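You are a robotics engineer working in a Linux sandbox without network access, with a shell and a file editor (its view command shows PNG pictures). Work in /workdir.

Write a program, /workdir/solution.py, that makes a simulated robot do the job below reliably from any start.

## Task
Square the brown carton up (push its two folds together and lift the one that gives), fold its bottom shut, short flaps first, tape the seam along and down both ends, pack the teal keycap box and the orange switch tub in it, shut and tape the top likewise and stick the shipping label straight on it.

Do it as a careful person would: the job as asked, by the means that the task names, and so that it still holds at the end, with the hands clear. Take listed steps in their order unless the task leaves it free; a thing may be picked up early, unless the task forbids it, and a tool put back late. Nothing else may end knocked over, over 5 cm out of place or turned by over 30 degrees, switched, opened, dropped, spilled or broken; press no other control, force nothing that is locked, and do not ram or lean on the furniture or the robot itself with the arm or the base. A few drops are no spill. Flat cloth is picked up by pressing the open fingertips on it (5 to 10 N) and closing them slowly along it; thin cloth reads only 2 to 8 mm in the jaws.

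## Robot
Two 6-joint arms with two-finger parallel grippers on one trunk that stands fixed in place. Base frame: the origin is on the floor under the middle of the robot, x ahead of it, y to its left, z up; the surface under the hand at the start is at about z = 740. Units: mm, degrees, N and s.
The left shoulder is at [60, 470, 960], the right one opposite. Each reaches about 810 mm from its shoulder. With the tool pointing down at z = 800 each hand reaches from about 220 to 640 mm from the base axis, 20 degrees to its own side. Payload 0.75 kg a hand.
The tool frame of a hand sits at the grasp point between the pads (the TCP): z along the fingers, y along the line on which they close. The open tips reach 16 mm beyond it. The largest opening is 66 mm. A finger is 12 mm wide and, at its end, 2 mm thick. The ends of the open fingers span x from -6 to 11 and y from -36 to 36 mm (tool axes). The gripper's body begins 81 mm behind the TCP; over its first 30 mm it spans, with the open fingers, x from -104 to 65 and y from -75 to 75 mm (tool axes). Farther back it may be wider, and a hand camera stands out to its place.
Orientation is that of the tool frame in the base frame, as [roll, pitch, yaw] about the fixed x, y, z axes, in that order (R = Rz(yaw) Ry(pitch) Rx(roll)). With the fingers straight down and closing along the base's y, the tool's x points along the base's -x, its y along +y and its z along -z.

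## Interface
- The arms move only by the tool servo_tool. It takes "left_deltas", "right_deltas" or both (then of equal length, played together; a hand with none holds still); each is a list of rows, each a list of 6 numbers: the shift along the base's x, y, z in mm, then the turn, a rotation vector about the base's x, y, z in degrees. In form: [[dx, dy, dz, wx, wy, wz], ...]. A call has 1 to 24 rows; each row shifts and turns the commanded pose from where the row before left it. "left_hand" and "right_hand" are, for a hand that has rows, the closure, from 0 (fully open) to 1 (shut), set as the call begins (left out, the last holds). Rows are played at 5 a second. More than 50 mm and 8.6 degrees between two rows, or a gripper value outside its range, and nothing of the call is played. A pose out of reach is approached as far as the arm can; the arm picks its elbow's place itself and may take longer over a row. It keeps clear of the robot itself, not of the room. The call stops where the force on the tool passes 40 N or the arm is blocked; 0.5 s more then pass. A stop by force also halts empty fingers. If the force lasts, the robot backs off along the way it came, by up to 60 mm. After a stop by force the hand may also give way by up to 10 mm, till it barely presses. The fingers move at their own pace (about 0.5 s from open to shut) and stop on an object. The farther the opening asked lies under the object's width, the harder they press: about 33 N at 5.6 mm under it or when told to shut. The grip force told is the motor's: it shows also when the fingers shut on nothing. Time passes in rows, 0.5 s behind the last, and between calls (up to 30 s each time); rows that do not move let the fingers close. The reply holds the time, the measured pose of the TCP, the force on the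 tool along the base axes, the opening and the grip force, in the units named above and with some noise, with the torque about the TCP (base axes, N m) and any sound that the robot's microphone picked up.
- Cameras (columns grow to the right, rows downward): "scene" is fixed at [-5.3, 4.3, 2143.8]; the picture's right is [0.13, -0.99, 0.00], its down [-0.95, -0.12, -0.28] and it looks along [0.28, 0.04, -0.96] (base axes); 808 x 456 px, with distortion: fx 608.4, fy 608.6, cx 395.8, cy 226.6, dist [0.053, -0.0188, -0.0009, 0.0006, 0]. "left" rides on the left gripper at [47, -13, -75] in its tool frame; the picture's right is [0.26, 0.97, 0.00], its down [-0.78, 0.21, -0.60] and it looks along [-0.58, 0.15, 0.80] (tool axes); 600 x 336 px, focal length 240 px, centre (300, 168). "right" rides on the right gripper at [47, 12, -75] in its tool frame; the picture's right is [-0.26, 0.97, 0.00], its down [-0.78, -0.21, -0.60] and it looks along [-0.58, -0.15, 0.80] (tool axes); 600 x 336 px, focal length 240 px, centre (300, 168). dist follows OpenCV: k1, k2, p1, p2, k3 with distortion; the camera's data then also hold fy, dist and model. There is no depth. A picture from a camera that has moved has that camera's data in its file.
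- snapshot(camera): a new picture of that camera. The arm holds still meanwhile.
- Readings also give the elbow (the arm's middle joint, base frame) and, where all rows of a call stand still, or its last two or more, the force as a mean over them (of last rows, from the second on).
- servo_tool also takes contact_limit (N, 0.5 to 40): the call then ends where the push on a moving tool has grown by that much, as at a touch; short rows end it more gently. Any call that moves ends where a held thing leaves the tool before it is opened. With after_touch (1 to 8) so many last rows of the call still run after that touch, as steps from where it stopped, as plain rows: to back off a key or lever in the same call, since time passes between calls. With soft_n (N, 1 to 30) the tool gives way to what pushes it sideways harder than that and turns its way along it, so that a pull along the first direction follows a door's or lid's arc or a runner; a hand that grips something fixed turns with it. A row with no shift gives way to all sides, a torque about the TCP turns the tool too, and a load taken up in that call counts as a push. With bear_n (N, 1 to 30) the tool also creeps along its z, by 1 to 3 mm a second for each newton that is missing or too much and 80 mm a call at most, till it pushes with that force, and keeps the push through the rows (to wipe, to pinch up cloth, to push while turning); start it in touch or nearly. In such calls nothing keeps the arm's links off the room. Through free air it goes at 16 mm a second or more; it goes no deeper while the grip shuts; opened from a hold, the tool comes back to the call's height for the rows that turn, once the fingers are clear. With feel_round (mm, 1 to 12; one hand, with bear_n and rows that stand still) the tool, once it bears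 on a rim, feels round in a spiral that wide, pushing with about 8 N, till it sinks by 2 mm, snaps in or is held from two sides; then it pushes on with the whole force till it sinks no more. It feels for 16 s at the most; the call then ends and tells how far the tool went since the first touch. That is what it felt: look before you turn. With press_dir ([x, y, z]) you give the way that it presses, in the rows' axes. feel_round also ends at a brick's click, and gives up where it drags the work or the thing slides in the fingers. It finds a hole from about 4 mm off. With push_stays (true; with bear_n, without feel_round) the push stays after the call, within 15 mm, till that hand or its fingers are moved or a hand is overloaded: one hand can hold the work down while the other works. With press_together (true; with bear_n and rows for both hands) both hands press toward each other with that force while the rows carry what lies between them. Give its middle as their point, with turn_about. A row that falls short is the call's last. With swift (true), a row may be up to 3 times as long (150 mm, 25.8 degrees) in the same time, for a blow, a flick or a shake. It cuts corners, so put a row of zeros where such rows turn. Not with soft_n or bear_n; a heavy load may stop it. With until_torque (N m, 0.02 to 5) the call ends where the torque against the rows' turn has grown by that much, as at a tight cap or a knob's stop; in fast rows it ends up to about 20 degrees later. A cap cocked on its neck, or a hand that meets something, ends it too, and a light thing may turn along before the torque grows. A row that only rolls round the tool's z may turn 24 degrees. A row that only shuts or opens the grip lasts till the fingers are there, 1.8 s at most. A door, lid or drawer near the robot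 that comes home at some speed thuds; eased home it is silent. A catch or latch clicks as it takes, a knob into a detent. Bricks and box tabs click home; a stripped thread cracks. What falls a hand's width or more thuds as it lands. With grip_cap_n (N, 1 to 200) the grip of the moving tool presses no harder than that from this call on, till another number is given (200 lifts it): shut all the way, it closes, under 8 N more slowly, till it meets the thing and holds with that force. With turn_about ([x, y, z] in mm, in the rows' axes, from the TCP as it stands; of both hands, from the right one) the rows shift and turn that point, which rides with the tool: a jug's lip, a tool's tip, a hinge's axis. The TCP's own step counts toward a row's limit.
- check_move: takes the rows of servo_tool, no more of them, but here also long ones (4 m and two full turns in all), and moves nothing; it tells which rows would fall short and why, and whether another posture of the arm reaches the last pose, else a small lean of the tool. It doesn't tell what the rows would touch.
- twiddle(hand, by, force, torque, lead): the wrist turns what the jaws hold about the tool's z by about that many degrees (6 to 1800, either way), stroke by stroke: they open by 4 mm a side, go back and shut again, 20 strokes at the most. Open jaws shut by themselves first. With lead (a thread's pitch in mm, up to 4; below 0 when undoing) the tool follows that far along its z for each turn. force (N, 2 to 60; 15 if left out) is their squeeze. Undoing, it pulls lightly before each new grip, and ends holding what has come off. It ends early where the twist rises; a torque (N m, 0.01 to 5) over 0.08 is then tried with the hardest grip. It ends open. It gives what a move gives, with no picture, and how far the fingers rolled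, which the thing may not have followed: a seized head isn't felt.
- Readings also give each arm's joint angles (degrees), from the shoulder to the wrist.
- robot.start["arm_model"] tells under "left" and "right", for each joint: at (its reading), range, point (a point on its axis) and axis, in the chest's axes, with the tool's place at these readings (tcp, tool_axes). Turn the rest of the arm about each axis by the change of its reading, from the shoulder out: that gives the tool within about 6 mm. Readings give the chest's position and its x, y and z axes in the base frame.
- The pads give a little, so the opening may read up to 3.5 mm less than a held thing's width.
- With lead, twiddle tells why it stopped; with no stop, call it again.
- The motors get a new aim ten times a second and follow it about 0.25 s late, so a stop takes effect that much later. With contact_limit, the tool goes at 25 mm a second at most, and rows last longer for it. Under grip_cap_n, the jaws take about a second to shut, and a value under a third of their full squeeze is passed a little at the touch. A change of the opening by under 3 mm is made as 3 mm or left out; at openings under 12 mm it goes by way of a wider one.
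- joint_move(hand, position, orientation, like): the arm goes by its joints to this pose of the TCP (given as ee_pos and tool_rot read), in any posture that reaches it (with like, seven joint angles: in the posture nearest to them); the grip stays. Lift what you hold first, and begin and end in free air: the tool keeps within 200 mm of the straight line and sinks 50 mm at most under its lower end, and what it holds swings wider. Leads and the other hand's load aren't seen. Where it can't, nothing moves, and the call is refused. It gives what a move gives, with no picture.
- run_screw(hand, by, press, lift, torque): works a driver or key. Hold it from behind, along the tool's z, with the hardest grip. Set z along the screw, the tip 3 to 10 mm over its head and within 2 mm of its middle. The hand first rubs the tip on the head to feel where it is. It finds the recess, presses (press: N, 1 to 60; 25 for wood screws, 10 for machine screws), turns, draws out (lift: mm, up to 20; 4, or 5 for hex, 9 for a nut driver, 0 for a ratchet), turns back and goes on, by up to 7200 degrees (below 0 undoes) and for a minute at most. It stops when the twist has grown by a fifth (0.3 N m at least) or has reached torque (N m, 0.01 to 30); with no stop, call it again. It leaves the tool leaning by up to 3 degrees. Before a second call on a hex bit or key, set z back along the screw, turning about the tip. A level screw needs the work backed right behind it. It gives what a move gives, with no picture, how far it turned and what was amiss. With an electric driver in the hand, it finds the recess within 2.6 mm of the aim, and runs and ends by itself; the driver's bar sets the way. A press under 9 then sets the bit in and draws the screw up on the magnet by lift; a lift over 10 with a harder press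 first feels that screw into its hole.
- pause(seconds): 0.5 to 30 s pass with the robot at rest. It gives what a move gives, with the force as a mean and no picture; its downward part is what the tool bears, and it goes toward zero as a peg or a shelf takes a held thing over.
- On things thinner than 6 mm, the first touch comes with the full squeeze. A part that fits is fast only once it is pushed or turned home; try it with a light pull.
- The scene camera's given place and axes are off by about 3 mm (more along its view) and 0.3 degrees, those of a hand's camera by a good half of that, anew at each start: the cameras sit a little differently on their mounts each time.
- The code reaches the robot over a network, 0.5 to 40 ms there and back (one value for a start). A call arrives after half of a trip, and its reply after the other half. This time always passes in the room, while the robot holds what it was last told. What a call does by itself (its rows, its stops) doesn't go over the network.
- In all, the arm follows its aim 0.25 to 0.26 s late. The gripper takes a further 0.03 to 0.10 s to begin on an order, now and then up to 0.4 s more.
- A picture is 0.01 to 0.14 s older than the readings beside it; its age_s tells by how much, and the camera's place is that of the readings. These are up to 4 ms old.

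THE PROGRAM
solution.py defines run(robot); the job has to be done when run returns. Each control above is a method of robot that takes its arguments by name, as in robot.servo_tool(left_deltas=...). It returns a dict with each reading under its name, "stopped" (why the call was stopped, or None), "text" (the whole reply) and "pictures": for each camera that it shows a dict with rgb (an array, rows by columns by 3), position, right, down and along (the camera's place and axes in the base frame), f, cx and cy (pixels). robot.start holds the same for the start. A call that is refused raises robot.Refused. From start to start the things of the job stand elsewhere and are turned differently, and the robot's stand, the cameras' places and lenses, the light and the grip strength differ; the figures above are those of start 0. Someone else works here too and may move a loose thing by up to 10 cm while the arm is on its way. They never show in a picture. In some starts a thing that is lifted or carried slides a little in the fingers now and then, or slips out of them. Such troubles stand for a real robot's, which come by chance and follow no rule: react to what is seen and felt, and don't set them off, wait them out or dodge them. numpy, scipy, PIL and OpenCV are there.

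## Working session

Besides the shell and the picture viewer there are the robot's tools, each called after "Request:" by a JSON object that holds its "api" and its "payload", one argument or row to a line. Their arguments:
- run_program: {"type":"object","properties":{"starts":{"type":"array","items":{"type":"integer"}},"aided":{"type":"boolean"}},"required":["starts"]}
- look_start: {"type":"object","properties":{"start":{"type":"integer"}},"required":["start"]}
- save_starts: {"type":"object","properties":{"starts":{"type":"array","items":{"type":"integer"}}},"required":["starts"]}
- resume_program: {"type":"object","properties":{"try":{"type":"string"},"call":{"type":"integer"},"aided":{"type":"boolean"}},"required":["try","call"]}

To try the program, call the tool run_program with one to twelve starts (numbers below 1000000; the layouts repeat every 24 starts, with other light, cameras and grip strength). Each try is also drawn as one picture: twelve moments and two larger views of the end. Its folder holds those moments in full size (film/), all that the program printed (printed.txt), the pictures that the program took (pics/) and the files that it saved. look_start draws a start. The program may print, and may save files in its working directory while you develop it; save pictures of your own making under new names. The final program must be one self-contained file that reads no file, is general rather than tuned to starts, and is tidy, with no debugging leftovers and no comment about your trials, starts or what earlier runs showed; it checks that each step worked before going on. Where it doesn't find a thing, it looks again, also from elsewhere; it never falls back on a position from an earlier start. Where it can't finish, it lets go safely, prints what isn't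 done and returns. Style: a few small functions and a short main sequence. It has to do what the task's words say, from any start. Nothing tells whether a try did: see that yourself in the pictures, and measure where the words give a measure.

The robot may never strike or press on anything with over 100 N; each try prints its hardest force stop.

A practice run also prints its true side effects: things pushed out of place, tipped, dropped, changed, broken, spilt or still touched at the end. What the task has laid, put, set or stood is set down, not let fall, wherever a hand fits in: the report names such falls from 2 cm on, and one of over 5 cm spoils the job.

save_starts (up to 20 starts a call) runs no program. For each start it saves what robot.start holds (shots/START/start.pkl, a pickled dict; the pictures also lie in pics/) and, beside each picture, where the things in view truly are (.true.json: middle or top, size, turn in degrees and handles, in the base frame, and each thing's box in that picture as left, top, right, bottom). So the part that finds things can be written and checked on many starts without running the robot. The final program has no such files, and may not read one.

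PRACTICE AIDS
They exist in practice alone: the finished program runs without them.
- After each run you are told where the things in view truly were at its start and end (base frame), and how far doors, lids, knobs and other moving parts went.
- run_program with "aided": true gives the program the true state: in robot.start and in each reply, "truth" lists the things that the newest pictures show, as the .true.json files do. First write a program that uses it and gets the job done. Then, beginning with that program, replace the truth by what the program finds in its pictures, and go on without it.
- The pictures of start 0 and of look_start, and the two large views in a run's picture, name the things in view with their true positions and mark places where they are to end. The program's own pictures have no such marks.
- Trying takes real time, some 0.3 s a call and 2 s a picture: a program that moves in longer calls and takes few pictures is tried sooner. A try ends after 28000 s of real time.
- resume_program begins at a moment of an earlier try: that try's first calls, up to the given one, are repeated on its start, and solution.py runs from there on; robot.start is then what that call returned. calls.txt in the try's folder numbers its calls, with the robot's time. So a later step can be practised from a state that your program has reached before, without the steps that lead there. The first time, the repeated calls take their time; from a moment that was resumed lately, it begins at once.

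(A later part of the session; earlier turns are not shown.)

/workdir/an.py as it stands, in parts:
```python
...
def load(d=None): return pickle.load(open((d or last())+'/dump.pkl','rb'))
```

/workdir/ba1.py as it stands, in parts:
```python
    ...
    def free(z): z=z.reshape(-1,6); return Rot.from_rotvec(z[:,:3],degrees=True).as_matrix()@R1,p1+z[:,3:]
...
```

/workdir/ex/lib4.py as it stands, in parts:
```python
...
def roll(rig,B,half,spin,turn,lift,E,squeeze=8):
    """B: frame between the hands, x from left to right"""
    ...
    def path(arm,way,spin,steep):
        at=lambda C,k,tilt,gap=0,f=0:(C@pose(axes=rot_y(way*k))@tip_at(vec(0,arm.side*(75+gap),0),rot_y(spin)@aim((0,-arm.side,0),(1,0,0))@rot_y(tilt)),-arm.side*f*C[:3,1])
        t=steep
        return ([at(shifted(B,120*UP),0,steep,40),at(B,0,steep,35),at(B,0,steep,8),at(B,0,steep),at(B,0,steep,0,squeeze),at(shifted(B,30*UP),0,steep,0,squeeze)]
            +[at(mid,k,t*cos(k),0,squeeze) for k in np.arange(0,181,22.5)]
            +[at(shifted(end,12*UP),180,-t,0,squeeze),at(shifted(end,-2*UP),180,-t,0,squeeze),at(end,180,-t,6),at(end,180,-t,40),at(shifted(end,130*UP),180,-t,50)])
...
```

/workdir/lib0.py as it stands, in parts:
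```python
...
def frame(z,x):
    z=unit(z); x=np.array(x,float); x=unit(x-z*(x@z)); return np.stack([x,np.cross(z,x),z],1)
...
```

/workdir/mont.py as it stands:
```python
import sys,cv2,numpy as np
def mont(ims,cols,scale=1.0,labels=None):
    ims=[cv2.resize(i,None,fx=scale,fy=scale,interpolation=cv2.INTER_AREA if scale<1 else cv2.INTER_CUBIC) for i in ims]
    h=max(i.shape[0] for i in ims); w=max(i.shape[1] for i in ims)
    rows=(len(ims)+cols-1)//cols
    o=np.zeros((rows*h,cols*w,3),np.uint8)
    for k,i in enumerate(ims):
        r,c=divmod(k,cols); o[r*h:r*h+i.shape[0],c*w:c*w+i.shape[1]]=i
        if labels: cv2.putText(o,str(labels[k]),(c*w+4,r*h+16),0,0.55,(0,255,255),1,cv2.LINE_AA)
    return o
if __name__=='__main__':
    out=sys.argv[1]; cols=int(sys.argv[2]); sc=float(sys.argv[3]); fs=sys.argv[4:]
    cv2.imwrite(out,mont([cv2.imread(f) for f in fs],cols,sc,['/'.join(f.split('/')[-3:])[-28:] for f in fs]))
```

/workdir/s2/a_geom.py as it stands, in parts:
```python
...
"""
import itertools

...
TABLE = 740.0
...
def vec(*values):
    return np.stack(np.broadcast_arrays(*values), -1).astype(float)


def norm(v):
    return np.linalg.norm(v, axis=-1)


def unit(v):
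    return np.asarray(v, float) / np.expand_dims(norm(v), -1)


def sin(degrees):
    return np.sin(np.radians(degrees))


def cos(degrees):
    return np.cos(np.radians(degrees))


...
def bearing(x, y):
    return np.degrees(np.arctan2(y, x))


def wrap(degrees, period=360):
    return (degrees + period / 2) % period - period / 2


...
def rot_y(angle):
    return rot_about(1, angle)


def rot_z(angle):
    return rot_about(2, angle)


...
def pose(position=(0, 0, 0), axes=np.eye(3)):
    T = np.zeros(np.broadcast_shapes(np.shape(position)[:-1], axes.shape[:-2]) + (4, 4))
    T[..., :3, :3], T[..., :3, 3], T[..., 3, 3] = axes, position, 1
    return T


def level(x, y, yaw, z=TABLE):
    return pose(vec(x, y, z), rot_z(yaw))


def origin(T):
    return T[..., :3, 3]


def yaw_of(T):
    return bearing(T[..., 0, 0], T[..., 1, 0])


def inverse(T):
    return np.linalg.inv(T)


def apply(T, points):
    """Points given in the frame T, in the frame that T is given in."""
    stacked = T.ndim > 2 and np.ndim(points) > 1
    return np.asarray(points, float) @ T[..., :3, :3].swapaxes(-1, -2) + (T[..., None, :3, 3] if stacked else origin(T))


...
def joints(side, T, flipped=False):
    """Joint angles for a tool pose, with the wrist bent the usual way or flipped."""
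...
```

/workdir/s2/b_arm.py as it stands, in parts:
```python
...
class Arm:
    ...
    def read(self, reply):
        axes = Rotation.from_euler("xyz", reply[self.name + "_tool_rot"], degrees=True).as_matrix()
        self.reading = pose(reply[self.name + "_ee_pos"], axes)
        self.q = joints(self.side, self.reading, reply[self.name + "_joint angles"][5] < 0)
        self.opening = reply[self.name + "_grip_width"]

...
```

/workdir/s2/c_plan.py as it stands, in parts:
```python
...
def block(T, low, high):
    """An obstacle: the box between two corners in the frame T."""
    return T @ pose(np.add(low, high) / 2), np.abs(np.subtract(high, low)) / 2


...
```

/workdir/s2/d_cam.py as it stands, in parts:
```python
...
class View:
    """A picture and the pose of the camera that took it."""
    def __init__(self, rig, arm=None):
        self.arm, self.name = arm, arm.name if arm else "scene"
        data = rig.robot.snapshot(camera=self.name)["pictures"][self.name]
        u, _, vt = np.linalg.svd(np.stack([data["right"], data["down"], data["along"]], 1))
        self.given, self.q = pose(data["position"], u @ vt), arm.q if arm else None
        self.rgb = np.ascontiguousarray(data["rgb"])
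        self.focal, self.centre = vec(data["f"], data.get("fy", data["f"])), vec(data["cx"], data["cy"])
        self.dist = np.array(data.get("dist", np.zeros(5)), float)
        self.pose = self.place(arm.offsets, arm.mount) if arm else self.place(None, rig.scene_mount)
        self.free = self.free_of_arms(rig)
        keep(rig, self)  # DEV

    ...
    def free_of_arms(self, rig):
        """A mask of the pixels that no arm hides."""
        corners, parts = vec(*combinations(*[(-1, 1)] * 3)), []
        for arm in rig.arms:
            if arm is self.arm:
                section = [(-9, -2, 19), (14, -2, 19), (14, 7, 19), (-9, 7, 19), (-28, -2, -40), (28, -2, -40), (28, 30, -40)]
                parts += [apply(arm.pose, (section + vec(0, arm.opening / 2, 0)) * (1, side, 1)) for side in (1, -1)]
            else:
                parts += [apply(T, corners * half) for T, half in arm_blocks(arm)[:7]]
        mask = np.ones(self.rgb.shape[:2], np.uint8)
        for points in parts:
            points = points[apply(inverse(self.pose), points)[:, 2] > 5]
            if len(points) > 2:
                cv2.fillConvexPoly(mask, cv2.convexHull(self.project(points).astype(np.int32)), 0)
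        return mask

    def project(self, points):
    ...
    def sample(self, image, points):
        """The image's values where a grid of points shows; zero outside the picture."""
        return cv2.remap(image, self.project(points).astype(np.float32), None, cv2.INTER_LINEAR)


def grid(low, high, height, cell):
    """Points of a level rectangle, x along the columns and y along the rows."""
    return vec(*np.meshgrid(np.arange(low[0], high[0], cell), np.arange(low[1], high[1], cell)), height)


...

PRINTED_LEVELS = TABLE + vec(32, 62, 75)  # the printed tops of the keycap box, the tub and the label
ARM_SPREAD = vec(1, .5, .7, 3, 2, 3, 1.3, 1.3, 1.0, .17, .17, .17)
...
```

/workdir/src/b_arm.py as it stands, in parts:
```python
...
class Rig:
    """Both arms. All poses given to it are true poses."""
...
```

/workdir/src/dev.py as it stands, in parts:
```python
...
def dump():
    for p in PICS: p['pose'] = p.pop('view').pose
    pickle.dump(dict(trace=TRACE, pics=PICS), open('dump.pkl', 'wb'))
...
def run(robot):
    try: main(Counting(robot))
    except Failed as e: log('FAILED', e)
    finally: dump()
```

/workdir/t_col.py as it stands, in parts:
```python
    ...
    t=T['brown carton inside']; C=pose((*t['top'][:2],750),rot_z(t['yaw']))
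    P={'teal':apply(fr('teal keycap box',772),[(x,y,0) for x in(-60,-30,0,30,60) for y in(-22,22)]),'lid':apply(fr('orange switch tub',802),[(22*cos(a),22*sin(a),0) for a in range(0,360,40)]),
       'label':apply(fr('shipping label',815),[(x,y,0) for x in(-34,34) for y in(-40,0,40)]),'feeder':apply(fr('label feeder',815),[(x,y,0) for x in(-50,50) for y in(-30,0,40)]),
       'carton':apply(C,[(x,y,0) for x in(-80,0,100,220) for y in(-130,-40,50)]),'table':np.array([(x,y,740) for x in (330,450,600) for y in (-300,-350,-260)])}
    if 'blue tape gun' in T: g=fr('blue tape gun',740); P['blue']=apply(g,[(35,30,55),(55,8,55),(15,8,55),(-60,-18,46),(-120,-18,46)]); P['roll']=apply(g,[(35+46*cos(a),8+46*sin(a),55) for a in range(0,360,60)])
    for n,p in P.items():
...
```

```bash
cd /workdir && cat > s2/e_see.py <<'E'


# ---------------------------------------------------------------- fitting shapes to the edges in pictures

DIRECTIONS = 12


def edges(view):
    """For each direction in the picture, how clearly an edge runs that way at each pixel (0 to 1)."""
    lab = cv2.cvtColor(cv2.GaussianBlur(view.rgb.astype(np.float32) / 255, (0, 0), 0.8), cv2.COLOR_RGB2Lab)
    dx, dy = cv2.Sobel(lab, -1, 1, 0), cv2.Sobel(lab, -1, 0, 1)
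    found = []
    for angle in np.arange(DIRECTIONS) * 180 / DIRECTIONS:
        line = np.zeros((9, 9), np.float32)
        for along in np.arange(-4, 4.1, 0.5):
            line[round(4 + along * sin(angle)), round(4 + along * cos(angle))] += 1 / 17
        across = cv2.filter2D(cv2.addWeighted(dy, cos(angle), dx, -sin(angle), 0), -1, line)
        found.append(np.sqrt(cv2.transform(across * across, np.ones((1, 3)))))
    found = np.array(found)
    grain = np.median(found)
    found = np.maximum(found - np.roll(found, DIRECTIONS // 2, 0), 0)
    return found / (found + 2 * grain + 3) * cv2.erode(view.free, np.ones((3, 3), np.uint8))


def widened(view, pixels):
    """The view's edges, spread over some pixels, less what is usual in their neighbourhood."""
    if 0 not in view.cache:
        view.cache[0] = edges(view)
    if pixels not in view.cache:
        disc = cv2.getStructuringElement(cv2.MORPH_ELLIPSE, (pixels // 2 * 2 + 1,) * 2)
        wide = [cv2.GaussianBlur(cv2.dilate(layer, disc), (0, 0), pixels / 2) for layer in view.cache[0]]
        view.cache[pixels] = np.array([(layer - cv2.blur(layer, (20 + 4 * pixels,) * 2)) * view.free for layer in wide], np.float16)
    return view.cache[pixels]


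def behind(points, eye, panels, sizes):
    """Which points the panels hide from an eye; a panel spans y and z of its frame."""
    hidden = np.zeros(points.shape[:-1], bool)
    for frames, (width, height) in zip(inverse(panels).swapaxes(0, 1), sizes):
        p, e = apply(frames, points), apply(frames, eye)[:, None]
        met = p + (e - p) * (p[..., :1] / (p[..., :1] - e[..., :1] + 1e-9))
        hidden |= ((p[..., 0] * e[..., 0] < 0) & (np.abs(p[..., 0]) > 2) & (np.abs(met[..., 1]) < width / 2)
                   & (np.abs(met[..., 2] - height / 2) < abs(height) / 2))
    return hidden


def support(views, dashes, panels, sizes, slack):
    """For each of several sets of dashes: how much edge lies under them, and how many of them are in sight."""
    total, seen, middles = np.zeros(len(dashes)), np.zeros(len(dashes)), dashes.mean(2)
    for view in views:
        reach = norm(middles[0].mean(0) - origin(view.pose))
        maps = widened(view, max(1, round(slack * view.focal[0] / reach)))
        a, b = np.moveaxis(view.project(dashes), 2, 0)
        x, y = np.moveaxis(np.rint((a + b) / 2).astype(int), -1, 0)
        weight = np.minimum(norm(b - a) / 8, 1) * (x >= 0) * (y >= 0) * (x < maps.shape[2]) * (y < maps.shape[1])
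        if len(sizes):
            few = slice(None if len(dashes) < 100 else 1)
            weight = weight * ~behind(middles[few], origin(view.pose), panels[few], sizes)
        x, y = x.clip(0, maps.shape[2] - 1), y.clip(0, maps.shape[1] - 1)
        way = np.rint(bearing(*np.moveaxis(b - a, -1, 0)) * DIRECTIONS / 180).astype(int) % DIRECTIONS
        total += (maps[way, y, x] * weight).sum(1)
        seen += (view.free[y, x] * weight).sum(1)
    return total, seen


def fit(views, model, guess, spans, groups=((0, 1, 2),), sizes=()):
    """The parameters near a guess under which a model's dashes lie on edges, and how well they then do (0 to 1)."""
    best, chance = np.array(guess, float), np.random.default_rng(0)
    for share, slack in ((1, 6), (.4, 4), (.2, 2), (.08, 1), (.04, 1)):
        for group in map(list, groups):
            tries = np.tile(best, (60 if len(group) == 1 else 1200 if share == 1 else 300, 1))
            tries[1:, group] += np.take(spans, group) * share * chance.uniform(-1, 1, (len(tries) - 1, len(group)))
            total, seen = support(views, *model(tries), sizes, slack)
            best = tries[total.argmax()]
    return best, total.max() / (seen[total.argmax()] + 10)


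def dashed(*lines):
    """Lines through corners, cut into dashes of about 12 mm."""
    runs = [np.linspace(a, b, max(2, round(norm(np.subtract(b, a)) / 12) + 1)) for line in lines for a, b in zip(line, line[1:])]
    return np.concatenate([np.stack([run[:-1], run[1:]], 1) for run in runs])


def placed(frames, dashes):
    return apply(frames, dashes.reshape(-1, 3)).reshape(len(frames), -1, 2, 3)


def rectangle(x0, x1, y0, y1, z):
    return vec((x0, x1, x1, x0, x0), (y0, y0, y1, y1, y0), z)


def circle(x, y, z, radius):
    angles = np.linspace(0, 360, max(13, radius // 2))
    return vec(x + radius * cos(angles), y + radius * sin(angles), z)


# ---------------------------------------------------------------- finding the things on the table

WOOD = vec(.70, .61, .47)
COLOURS = {"wood": ((33, .25, .5), (43, .38, .9)), "brown": ((27, .38, .4), (37, .52, .69)),
           "orange": ((17, .58, .5), (29.5, 1, 2)), "teal": ((150, .18, .2), (197, 1, 2)),
           "blue": ((198, .25, .2), (240, 1, 2)), "white": ((0, 0, .62), (360, .19, 2))}

Thing = collections.namedtuple("Thing", "colours patches lines boxes")
FLAT, KEYCAPS, TUB, GUN, LABEL = "flat carton", "keycap box", "switch tub", "tape gun", "label"
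THINGS = {
    FLAT: Thing(["brown"], [rectangle(-181, 181, -120, 120, 9)],
                [[(x, y, 9), (x, 2.6 * y, 9)] for x in (-32, -28) for y in (-46, 46)]
                + [[(-181, y, 9), (181, y, 9)] for y in (-46, 46)], []),
    KEYCAPS: Thing(["teal", "white"], [rectangle(-65, 65, -25, 25, 32)], [rectangle(-65, 65, -25, 25, 0)],
                   [((-65, -25, 0), (65, 25, 32))]),
    TUB: Thing(["orange"], [circle(0, 0, 62, 27)], [], [((-25, -25, 0), (25, 25, 62))]),
    GUN: Thing(["blue"], [circle(35, 8, 55, 37), rectangle(-153, -22, -29, -8, 46)],
               [circle(35, 8, 55, 54), circle(142, -51, 55, 12)], [((-153, -32, 0), (0, -5, 46)), ((-20, -63, 0), (154, 63, 58))]),
    LABEL: Thing(["white"], [rectangle(-50, 50, -38, 38, 75)], [], [((-26, -60, 0), (92, 60, 75))])}


def balance(rig, views):
    """Set each camera's gains so that the table shows in its known colour."""
    for name in {view.name for view in views}:
        table = grid((310, -400), (600, 450), TABLE, 8)
        seen = np.concatenate([view.sample(view.rgb, table).reshape(-1, 3) for view in views if view.name == name]).astype(float)
        seen = seen[seen[:, 0] > 1.08 * seen[:, 2]]
        if len(seen) > 200:
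            rig.gains[name] = WOOD / np.median(seen[seen.sum(1) >= np.median(seen.sum(1))], 0)


def votes(rig, views, colours, points):
    """For a grid of points, the share of the views in which they have one of some colours."""
    coloured, seen = 0, 0.3
    for view in views:
        if view.name in rig.gains:
            hsv = cv2.cvtColor(np.float32(cv2.blur(view.rgb, (3, 3)) * rig.gains[view.name]), cv2.COLOR_RGB2HSV)
            mask = np.any([cv2.inRange(hsv, *COLOURS[colour]) for colour in colours], 0) * view.free
            coloured, seen = coloured + view.sample(np.float32(mask), points), seen + view.sample(np.float32(view.free), points)
    return np.float32(coloured / seen)


def blobs(rig, views, thing, low, high, cell=4):
    """The likeliest places and turns of a thing between two corners, by its colours."""
    size = int(max(norm(patch[:, :2]).max() for patch in thing.patches) / cell) + 5
    points = grid(np.subtract(low, size * cell), np.add(high, size * cell), TABLE + thing.patches[0][0, 2], cell)
    own, all_of_them = (votes(rig, views, colours, points) for colours in (thing.colours[:1], thing.colours))
    found = []
    for yaw in range(0, 360, 6):
        inside = np.zeros((2 * size + 1,) * 2, np.float32)
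        cv2.fillPoly(inside, [np.int32(8 * (patch @ rot_z(-yaw) / cell + size))[:, :2] for patch in thing.patches], 1, shift=3)
        around = cv2.dilate(inside, np.ones((9, 9))) - cv2.dilate(inside, np.ones((3, 3)))
        match = (cv2.filter2D(own + all_of_them, -1, inside / inside.sum() / 2)
                 - cv2.filter2D(all_of_them, -1, around / around.sum()))[size:-size, size:-size]
        found.append((match.max(), *points[size:-size, size:-size].reshape(-1, 3)[match.argmax(), :2], yaw))
    return max(found)


def find(rig, views, name, low=(230, -450), high=(720, 720)):
    """Where a thing lies between two corners of the table, or None."""
    thing = THINGS[name]
    match, x, y, yaw = blobs(rig, views, thing, low, high)
    dashes = dashed(*thing.patches, *thing.lines)
    views = sorted(views, key=lambda view: -view.sample(view.free, apply(level(x, y, yaw), dashes)).sum()
                   * view.focal[0] * unit(origin(view.pose) - (x, y, TABLE))[2] ** 2 / norm(origin(view.pose) - (x, y, TABLE)))[:4]
    fits = [fit(views, lambda p: (placed(level(*p.T), dashes), None), (x, y, yaw + turn), (14, 14, 8))
            for turn in ((0, 180) if name == FLAT else (0,))]
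    best, quality = max(fits, key=lambda result: result[1])
    find_note(rig, name, match, (x, y, yaw), best, [f[1] for f in fits])  # DEV
    return level(*best) if match > 0.25 and quality > 0.12 else None
E
sed -i 's/^import itertools/import collections\nimport itertools/' s2/a_geom.py
sed -i 's/        self.free = self.free_of_arms(rig)/        self.free, self.cache = self.free_of_arms(rig), {}/' s2/d_cam.py
cat > off.py <<'E'
# offline helpers on the new sources
import pickle,glob,sys,time,types
for f in sorted(glob.glob('/workdir/s2/[a-x]_*.py')): exec(compile(open(f).read(),f,'exec'))
from mont import mont
np.set_printoptions(suppress=True, linewidth=200, precision=1)
log=print
def note(*a): pass
keep=plan_note=route_note=find_note=carton_note=note
def fake_rig():
    r=types.SimpleNamespace(start=pickle.load(open('/workdir/shots/0/start.pkl','rb'))); return Rig(r)
def views_of(path,rig,sel=None):
    out=[]; P=pickle.load(open(path if path.endswith('pkl') else path+'/dump.pkl','rb'))['pics']
    for p in (P if sel is None else [P[i] for i in sel]):
        v=View.__new__(View); v.pose,v.focal,v.centre,v.dist,v.name=p['pose'],p['focal'],p['centre'],p['dist'],p['cam']
        v.rgb=p['rgb'] if p['rgb'].ndim==3 else cv2.imdecode(p['rgb'],1)
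        v.arm={'left':rig.left,'right':rig.right}.get(v.name); v.truth=p['truth']; v.cache={}; v.call=p['call']; v.extra=p
        for a in rig.arms: a.q=p['q'][a.name] if 'q' in p else joints(a.side,p['tools'][a.name]); a.opening=p['opening'][a.name]
        v.free=v.free_of_arms(rig); out.append(v)
    return out
def draw(v,dashes=None,col=(0,255,0),im=None,mask=True):
    if im is None:
        im=(255*(v.rgb[...,::-1]/255.)**.75).astype(np.uint8).copy()
        if mask: im[(v.free-cv2.erode(v.free,np.ones((3,3))))>0]=(0,0,255)
    if dashes is not None:
        for a in v.project(dashes.mean(1)):
            if np.abs(a).max()<2000: cv2.circle(im,tuple(np.rint(a).astype(int)),1,col,-1)
    return im
def true_place(T,name):
    if name==FLAT: t=T['brown carton inside']; return level(*t['top'][:2],t['yaw'])@pose((75,40,0))
    t=T[{KEYCAPS:'teal keycap box',TUB:'orange switch tub',GUN:'blue tape gun',LABEL:'shipping label'}[name]]
    return level(*t['centre'][:2],t['yaw']+90*(name==LABEL))
E
cat > t_f.py <<'E'
from off import *
import off
for d in sorted(glob.glob('runs/066*')):
    rig=fake_rig(); V=views_of(d,rig); T={}
    for v in V: T.update({t['name']:t for t in v.truth or []})
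    balance(rig,V); t0=time.time(); s=d[14:]+' '
    def fn(rig,name,match,guess,best,q):
        global s
        try: E=inverse(true_place(T,name))@level(*best); G=inverse(true_place(T,name))@level(*guess)
        except KeyError: s+='%s ? | '%name; return
        s+='%s m%.2f g%.0f q%s e%.1f,%.1f,%.1f | '%(name[:4],match,norm(origin(G)),'/'.join('%.2f'%x for x in q),E[0,3],E[1,3],0 if name==TUB else wrap(yaw_of(E),180 if name in(KEYCAPS,LABEL) else 360))
    off.find_note=fn
    for n in THINGS: find(rig,V[:-1],n)
    print(s,round(time.time()-t0))
E
python3 t_f.py
```

```text
Traceback (most recent call last):
  File "/workdir/t_f.py", line 13, in <module>
    for n in THINGS: find(rig,V[:-1],n)
                     ~~~~^^^^^^^^^^^^^^
  File "/workdir/s2/e_see.py", line 158, in find
    match, x, y, yaw = blobs(rig, views, thing, low, high)
                       ~~~~~^^^^^^^^^^^^^^^^^^^^^^^^^^^^^^
  File "/workdir/s2/e_see.py", line 147, in blobs
    cv2.fillPoly(inside, [np.int32(8 * (patch @ rot_z(-yaw) / cell + size))[:, :2] for patch in thing.patches], 1, shift=3)
    ~~~~~~~~~~~~^^^^^^^^^^^^^^^^^^^^^^^^^^^^^^^^^^^^^^^^^^^^^^^^^^^^^^^^^^^^^^^^^^^^^^^^^^^^^^^^^^^^^^^^^^^^^^^^^^^^^^^^^^^
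cv2.error: OpenCV(4.12.0) /io/opencv/modules/imgproc/src/drawing.cpp:2426: error: (-215:Assertion failed) p.checkVector(2, CV_32S) > 0 in function 'fillPoly'
```

```bash
cd /workdir && sed -i 's|\[np.int32(8 \* (patch @ rot_z(-yaw) / cell + size))\[:, :2\] for patch|[np.int32(8 * (patch @ rot_z(-yaw)[:, :2] / cell + size)) for patch|' s2/e_see.py && python3 t_f.py
```

```text
1 flat m0.83 g3 q0.28/0.23 e-5.8,-3.7,-0.0 | keyc m0.68 g6 q0.32 e-4.4,3.0,0.1 | swit m0.67 g2 q0.11 e-13.0,6.4,0.0 | tape m0.34 g14 q0.00 e-7.1,-12.4,7.0 | labe m0.87 g3 q0.44 e-4.3,0.6,0.8 |  7
13 flat m0.78 g5 q0.26/0.21 e1.1,0.0,-0.3 | keyc m0.60 g4 q0.33 e0.1,-2.8,-0.4 | swit m0.56 g6 q0.04 e-22.2,16.9,0.0 | tape m0.29 g4 q0.00 e-0.7,-3.9,-4.0 | labe m0.84 g1 q0.51 e-1.5,-0.0,-0.4 |  9
17 flat m0.84 g1 q0.06/0.06 e-1.7,3.9,-171.7 | keyc m0.66 g2 q0.30 e-0.6,-4.0,0.4 | swit m0.49 g6 q0.00 e-4.3,-4.7,0.0 | tape m0.26 g8 q0.00 e-0.1,-8.0,5.0 | labe m0.89 g6 q0.05 e4.2,-18.1,-1.8 |  8
2 flat m0.77 g2 q0.20/0.19 e2.8,-1.8,-2.1 | keyc m0.68 g11 q0.32 e5.9,0.1,-1.2 | swit m0.64 g6 q0.06 e-16.2,-14.3,0.0 | tape m0.28 g19 q0.00 e-5.3,-18.4,2.0 | labe m0.82 g9 q0.38 e-2.1,-4.3,2.8 |  7
21 flat m0.78 g5 q0.32/0.25 e3.4,-0.3,0.6 | keyc m0.71 g2 q0.28 e0.4,1.3,2.7 | swit m0.61 g5 q0.07 e25.3,13.1,0.0 | tape m0.25 g103 q0.00 e-71.6,-74.0,-153.0 | labe m0.84 g2 q0.44 e-0.9,1.6,1.9 |  6
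8 flat m0.85 g4 q0.26/0.30 e7.1,9.5,0.0 | keyc m0.68 g12 q0.23 e1.4,-7.7,2.5 | swit m0.65 g11 q0.37 e-5.1,7.3,0.0 | tape m0.30 g85 q0.00 e-74.1,-41.9,-165.0 | labe m0.85 g9 q0.41 e4.7,9.1,2.7 |  8/workdir/s2/e_see.py:160: RuntimeWarning: overflow encountered in scalar negative
  views = sorted(views, key=lambda view: -view.sample(view.free, apply(level(x, y, yaw), dashes)).sum()
```

```bash
cd /workdir && python3 - <<'E'
s=open('s2/e_see.py').read()
a=s.index('    views = sorted(views, key=lambda view: -view'); b=s.index('    fits = [fit(views')
s=s[:a]+"    views = sorted(views, key=lambda view: merit(view, apply(level(x, y, yaw), dashes)))[-4:]\n"+s[b:]
s=s.replace('def find(rig, views, name','''def merit(view, points):
    """How fully, steeply and closely a view shows some points."""
    ray = origin(view.pose) - points.mean((0, 1))
    return view.sample(view.free, points).mean() * view.focal[0] * unit(ray)[2] ** 2 / norm(ray)


def find(rig, views, name''')
open('s2/e_see.py','w').write(s)
E
python3 t_f.py; cat > t_d.py <<'E'
from off import *
o=[]
for s,idx in ((8,(0,5,13)),(1,(0,4,15))):
    rig=fake_rig(); V=views_of('runs/066_start%d'%s,rig); T={}
    for v in V: T.update({t['name']:t for t in v.truth or []})
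    D=np.concatenate([apply(true_place(T,n),dashed(*t.patches,*t.lines)) for n,t in THINGS.items()])
    o+=[draw(V[i],D)[:336,:600] if i else draw(V[i],D)[20:356,80:680] for i in idx]
cv2.imwrite('v/a.png',mont(o,3,1,list(range(6))))
E
python3 t_d.py
```

```text
1 flat m0.83 g3 q0.29/0.23 e1.6,-2.2,0.4 | keyc m0.68 g6 q0.37 e-3.3,2.4,-0.8 | swit m0.67 g2 q0.47 e2.0,2.8,0.0 | tape m0.34 g14 q0.37 e-4.7,-3.7,1.2 | labe m0.87 g3 q0.58 e-4.5,-0.9,0.1 |  12
13 flat m0.78 g5 q0.27/0.21 e2.2,0.4,1.2 | keyc m0.60 g4 q0.27 e0.1,-3.1,0.3 | swit m0.56 g6 q0.37 e-2.4,2.9,0.0 | tape m0.29 g4 q0.33 e-2.1,-3.1,0.8 | labe m0.84 g1 q0.54 e-1.9,-1.0,-0.5 |  8
17 flat m0.84 g1 q0.24/0.18 e-1.1,3.2,0.7 | keyc m0.66 g2 q0.33 e0.8,-2.9,0.0 | swit m0.49 g6 q0.44 e0.2,-4.0,0.0 | tape m0.26 g8 q0.33 e5.0,2.8,1.3 | labe m0.89 g6 q0.50 e2.0,-1.1,0.3 |  9
2 flat m0.77 g2 q0.27/0.22 e-0.4,8.3,0.4 | keyc m0.68 g11 q0.33 e5.2,-0.1,-1.0 | swit m0.64 g6 q0.38 e-5.9,-0.4,0.0 | tape m0.28 g19 q0.37 e1.5,-9.6,-0.2 | labe m0.82 g9 q0.49 e-2.4,-6.3,-0.7 |  7
21 flat m0.78 g5 q0.24/0.20 e-0.4,0.1,1.3 | keyc m0.71 g2 q0.30 e-0.5,-0.7,0.7 | swit m0.61 g5 q0.44 e2.6,0.9,0.0 | tape m0.25 g103 q0.13 e-84.9,-58.8,-163.1 | labe m0.84 g2 q0.58 e-0.2,0.4,-0.4 |  7
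8 flat m0.85 g4 q0.22/0.29 e4.8,7.5,1.0 | keyc m0.68 g12 q0.28 e4.3,-8.0,1.4 | swit m0.65 g11 q0.44 e-4.2,7.6,0.0 | tape m0.30 g85 q0.09 e-93.9,-48.7,-165.0 | labe m0.85 g9 q0.52 e5.6,10.1,0.5 |  8
```

View /workdir/v/a.png

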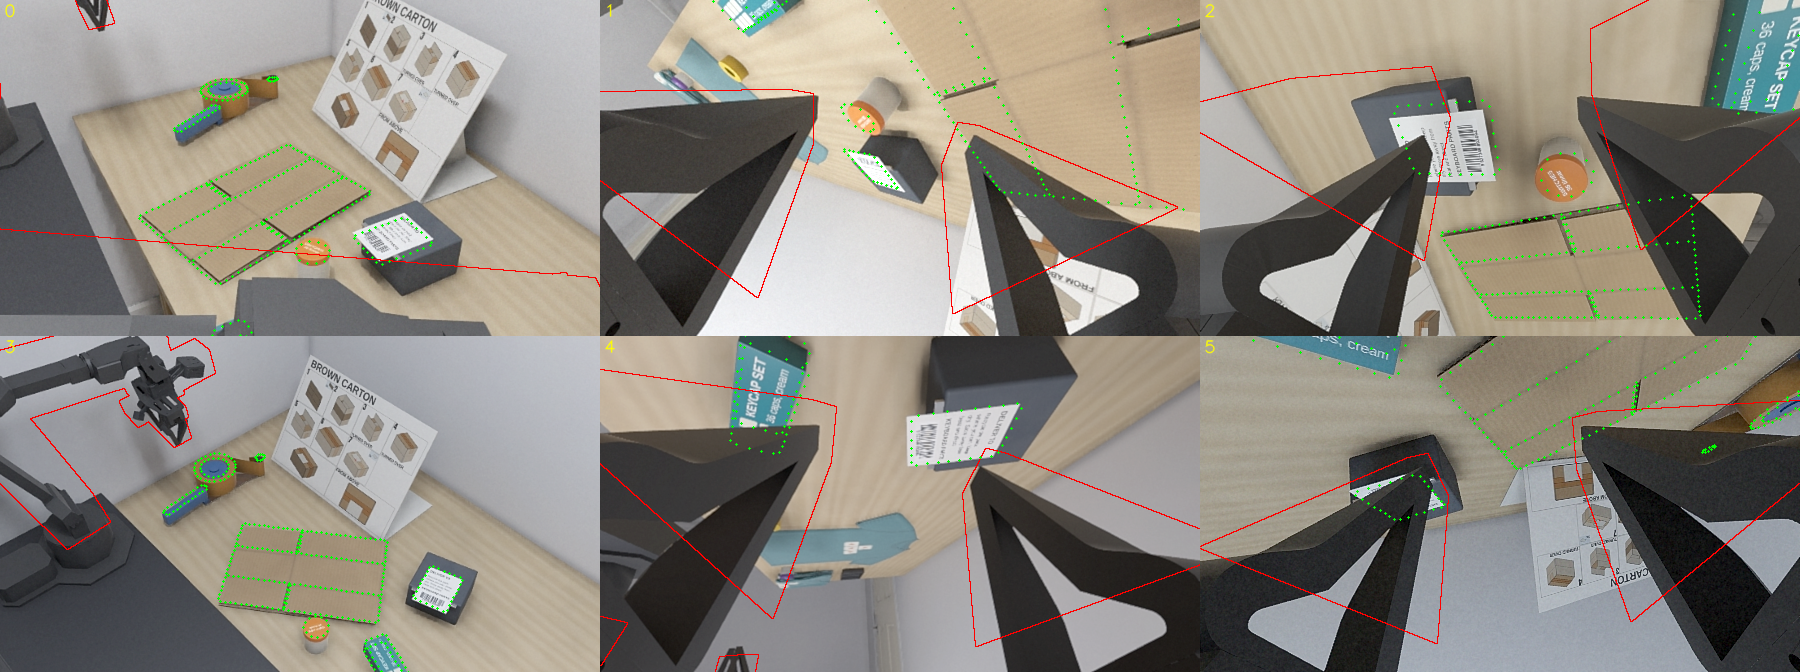

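```bash
cd /workdir && python3 - <<'E'
s=open('s2/e_see.py').read()
a=s.index('def votes('); b=s.index('def blobs(')
s=s[:a]+'''def merit(view, points):
    """How steeply and closely a view shows each of a grid of points, if at all."""
    rays = origin(view.pose) - points
    return view.sample(view.free, points) * view.focal[0] * unit(rays)[..., 2] ** 2 / norm(rays)


def votes(rig, views, colours, points):
    """For a grid of points, the share of the views in which they have one of some colours."""
    coloured, seen = 0, 1e-3
    for view in views:
        if view.name in rig.gains:
            hsv = cv2.cvtColor(np.float32(cv2.blur(view.rgb, (3, 3)) * rig.gains[view.name]), cv2.COLOR_RGB2HSV)
            mask, weight = np.any([cv2.inRange(hsv, *COLOURS[colour]) for colour in colours], 0), merit(view, points) ** 2
            coloured, seen = coloured + weight * view.sample(np.float32(mask), points), seen + weight
    return np.float32(coloured / seen)


'''+s[b:s.index('def merit(',b)]+'''def find(rig, views, name, low=(230, -450), high=(720, 720)):
    """Where a thing lies between two corners of the table, or None."""
    thing = THINGS[name]
    match, *guess = blobs(rig, views, thing, low, high)
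    dashes = dashed(*thing.patches, *thing.lines)
    views = sorted(views, key=lambda view: merit(view, apply(level(*guess), dashes)).mean())[-4:]
    best, quality = fit(views, lambda p: (placed(level(*p.T), dashes), None), guess, (14, 14, 8))
    if name == FLAT:
        slots = placed(level(*best) @ pose(vec((-2, 0, 2), 0, 0)[:, None], rot_z(vec(0, 180))).reshape(-1, 4, 4), FLAT_SLOTS)
        log(support(views, slots, None, (), 2)[0].reshape(3, 2).max(0))  # DEV
        best[2] += 180 * (support(views, slots, None, (), 2)[0].argmax() % 2)
    find_note(rig, name, match, guess, best, quality)  # DEV
    return level(*best) if match > 0.3 and quality > 0.14 else None


def find_furniture(rig, views):
    """The table, the robot's platform, the wall at the left and the leaflet that leans at the back."""
    points = grid((150, -400), (800, 900), TABLE, 4)
    bare, xs, ys = votes(rig, views, ["wood", "brown"], points), points[0, :, 0], points[:, 0, 1]
    rig.edge = xs[(np.percentile(bare[ys < 400], 70, axis=0) > 0.4).argmax()]
    wall = ys[np.flatnonzero(np.percentile(bare[:, xs > rig.edge], 90, axis=1) > 0.25)[-1]]
    covered = np.percentile(bare[(ys > wall - 500) & (ys < wall - 300)], 70, axis=0) < 0.3
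    back = xs[np.r_[np.flatnonzero(covered & (xs > rig.edge + 350)), -1][0]]
    log('furniture', rig.edge, wall, back)  # DEV
    rig.furniture = [block(np.eye(4), (rig.edge - 5, -900, 0), (1200, 900, TABLE)),
                     block(np.eye(4), (-300, -900, 0), (175, 900, 835)),
                     block(np.eye(4), (-300, wall + 10, 0), (1200, 1200, 2000)),
                     block(pose((back - 5, 0, TABLE), rot_y(15)), (0, wall - 700, 0), (200, wall, 290))]
'''
s=s.replace('''                [[(x, y, 9), (x, 2.6 * y, 9)] for x in (-32, -28) for y in (-46, 46)]
                + [[(-181, y, 9), (181, y, 9)] for y in (-46, 46)], []),''','''                [[(-181, y, 9), (181, y, 9)] for y in (-46, 46)], []),''').replace('''9)],
                [[(-181''','''9)], [[(-181''')
s=s.replace('''

def balance(''','''
FLAT_SLOTS = dashed(*[[(x, y, 9), (x, 2.6 * y, 9)] for x in (-32, -28) for y in (-46, 46)])


def balance(''')
open('s2/e_see.py','w').write(s)
s=open('s2/d_cam.py').read()
s=s.replace('''                section = [(-9, -2, 19), (14, -2, 19), (14, 7, 19), (-9, 7, 19), (-28, -2, -40), (28, -2, -40), (28, 30, -40)]
''','''                section = [(-9, -2, 18), (13, -2, 18), (13, 6, 18), (-28, -2, -70), (20, -2, -60), (26, 30, -50), (0, 45, -70)]
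''')
open('s2/d_cam.py','w').write(s)
s=open('off.py').read()
s=s.replace("        v.free=v.free_of_arms(rig)","""        if '066' in path and len(out)<19:
            for a,(o,m) in zip(rig.arms,pickle.load(open(path+'/cal.pkl','rb'))[0]): a.q=a.q+o
        v.free=v.free_of_arms(rig)""")
open('off.py','w').write(s)
s=open('t_f.py').read()
s=s.replace("'/'.join('%.2f'%x for x in q)","'%.2f'%q").replace("    print(s,","    find_furniture(rig,V[:-1]); print(s,")
open('t_f.py','w').write(s)
E
python3 t_f.py; python3 t_d.py; python3 -c "
import cv2; cv2.imwrite('v/a.png',cv2.resize(cv2.imread('v/a.png')[:,600:],None,fx=.7,fy=.7))"
```

```text
[20.2  0.3]
furniture 194.0 632.0 614.0
1 flat m0.89 g3 q0.23 e-3.2,-5.1,-0.6 | keyc m0.71 g7 q0.36 e-3.5,2.2,-0.6 | swit m0.73 g2 q0.47 e2.2,3.0,0.0 | tape m0.67 g16 q0.37 e-4.7,-4.3,1.1 | labe m0.82 g3 q0.57 e-4.2,-0.6,0.1 |  7
[31.2  0.3]
furniture 194.0 640.0 678.0
13 flat m0.90 g5 q0.26 e-0.8,0.7,0.4 | keyc m0.63 g3 q0.28 e-0.1,-3.1,0.2 | swit m0.74 g4 q0.36 e-3.1,2.6,0.0 | tape m0.63 g4 q0.32 e-0.5,-3.1,1.0 | labe m0.74 g1 q0.54 e-2.2,-0.9,-0.5 |  7
[16.7  0.1]
furniture 250.0 788.0 738.0
17 flat m0.88 g1 q0.23 e-2.2,3.9,0.2 | keyc m0.72 g4 q0.29 e-0.5,-3.1,-0.4 | swit m0.77 g4 q0.44 e0.1,-3.6,0.0 | tape m0.64 g8 q0.31 e2.2,-9.0,4.6 | labe m0.91 g6 q0.49 e3.0,-0.5,-0.1 |  7
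[13.1  1. ]
furniture 294.0 620.0 782.0
2 flat m0.85 g6 q0.24 e1.3,7.6,0.6 | keyc m0.71 g5 q0.34 e5.1,-0.1,-1.1 | swit m0.66 g7 q0.44 e-5.7,-0.7,0.0 | tape m0.65 g11 q0.37 e2.5,-7.8,0.2 | labe m0.87 g9 q0.56 e-2.4,-6.5,-1.3 |  7
[38.7  1.5]
furniture 198.0 640.0 638.0
21 flat m0.87 g3 q0.24 e-1.6,0.7,0.6 | keyc m0.80 g2 q0.30 e-0.5,-0.7,0.7 | swit m0.73 g5 q0.44 e2.4,0.4,0.0 | tape m0.48 g14 q0.36 e-2.8,-4.7,2.4 | labe m0.77 g2 q0.59 e-0.1,0.1,-0.9 |  7
[ 1.4 37.7]
furniture 250.0 712.0 742.0
8 flat m0.89 g10 q0.26 e6.2,8.1,0.2 | keyc m0.75 g10 q0.29 e4.9,-8.3,1.4 | swit m0.73 g8 q0.44 e-4.2,7.7,0.0 | tape m0.48 g5 q0.34 e-0.3,7.1,2.2 | labe m0.89 g9 q0.56 e6.5,9.8,1.3 |  8
```

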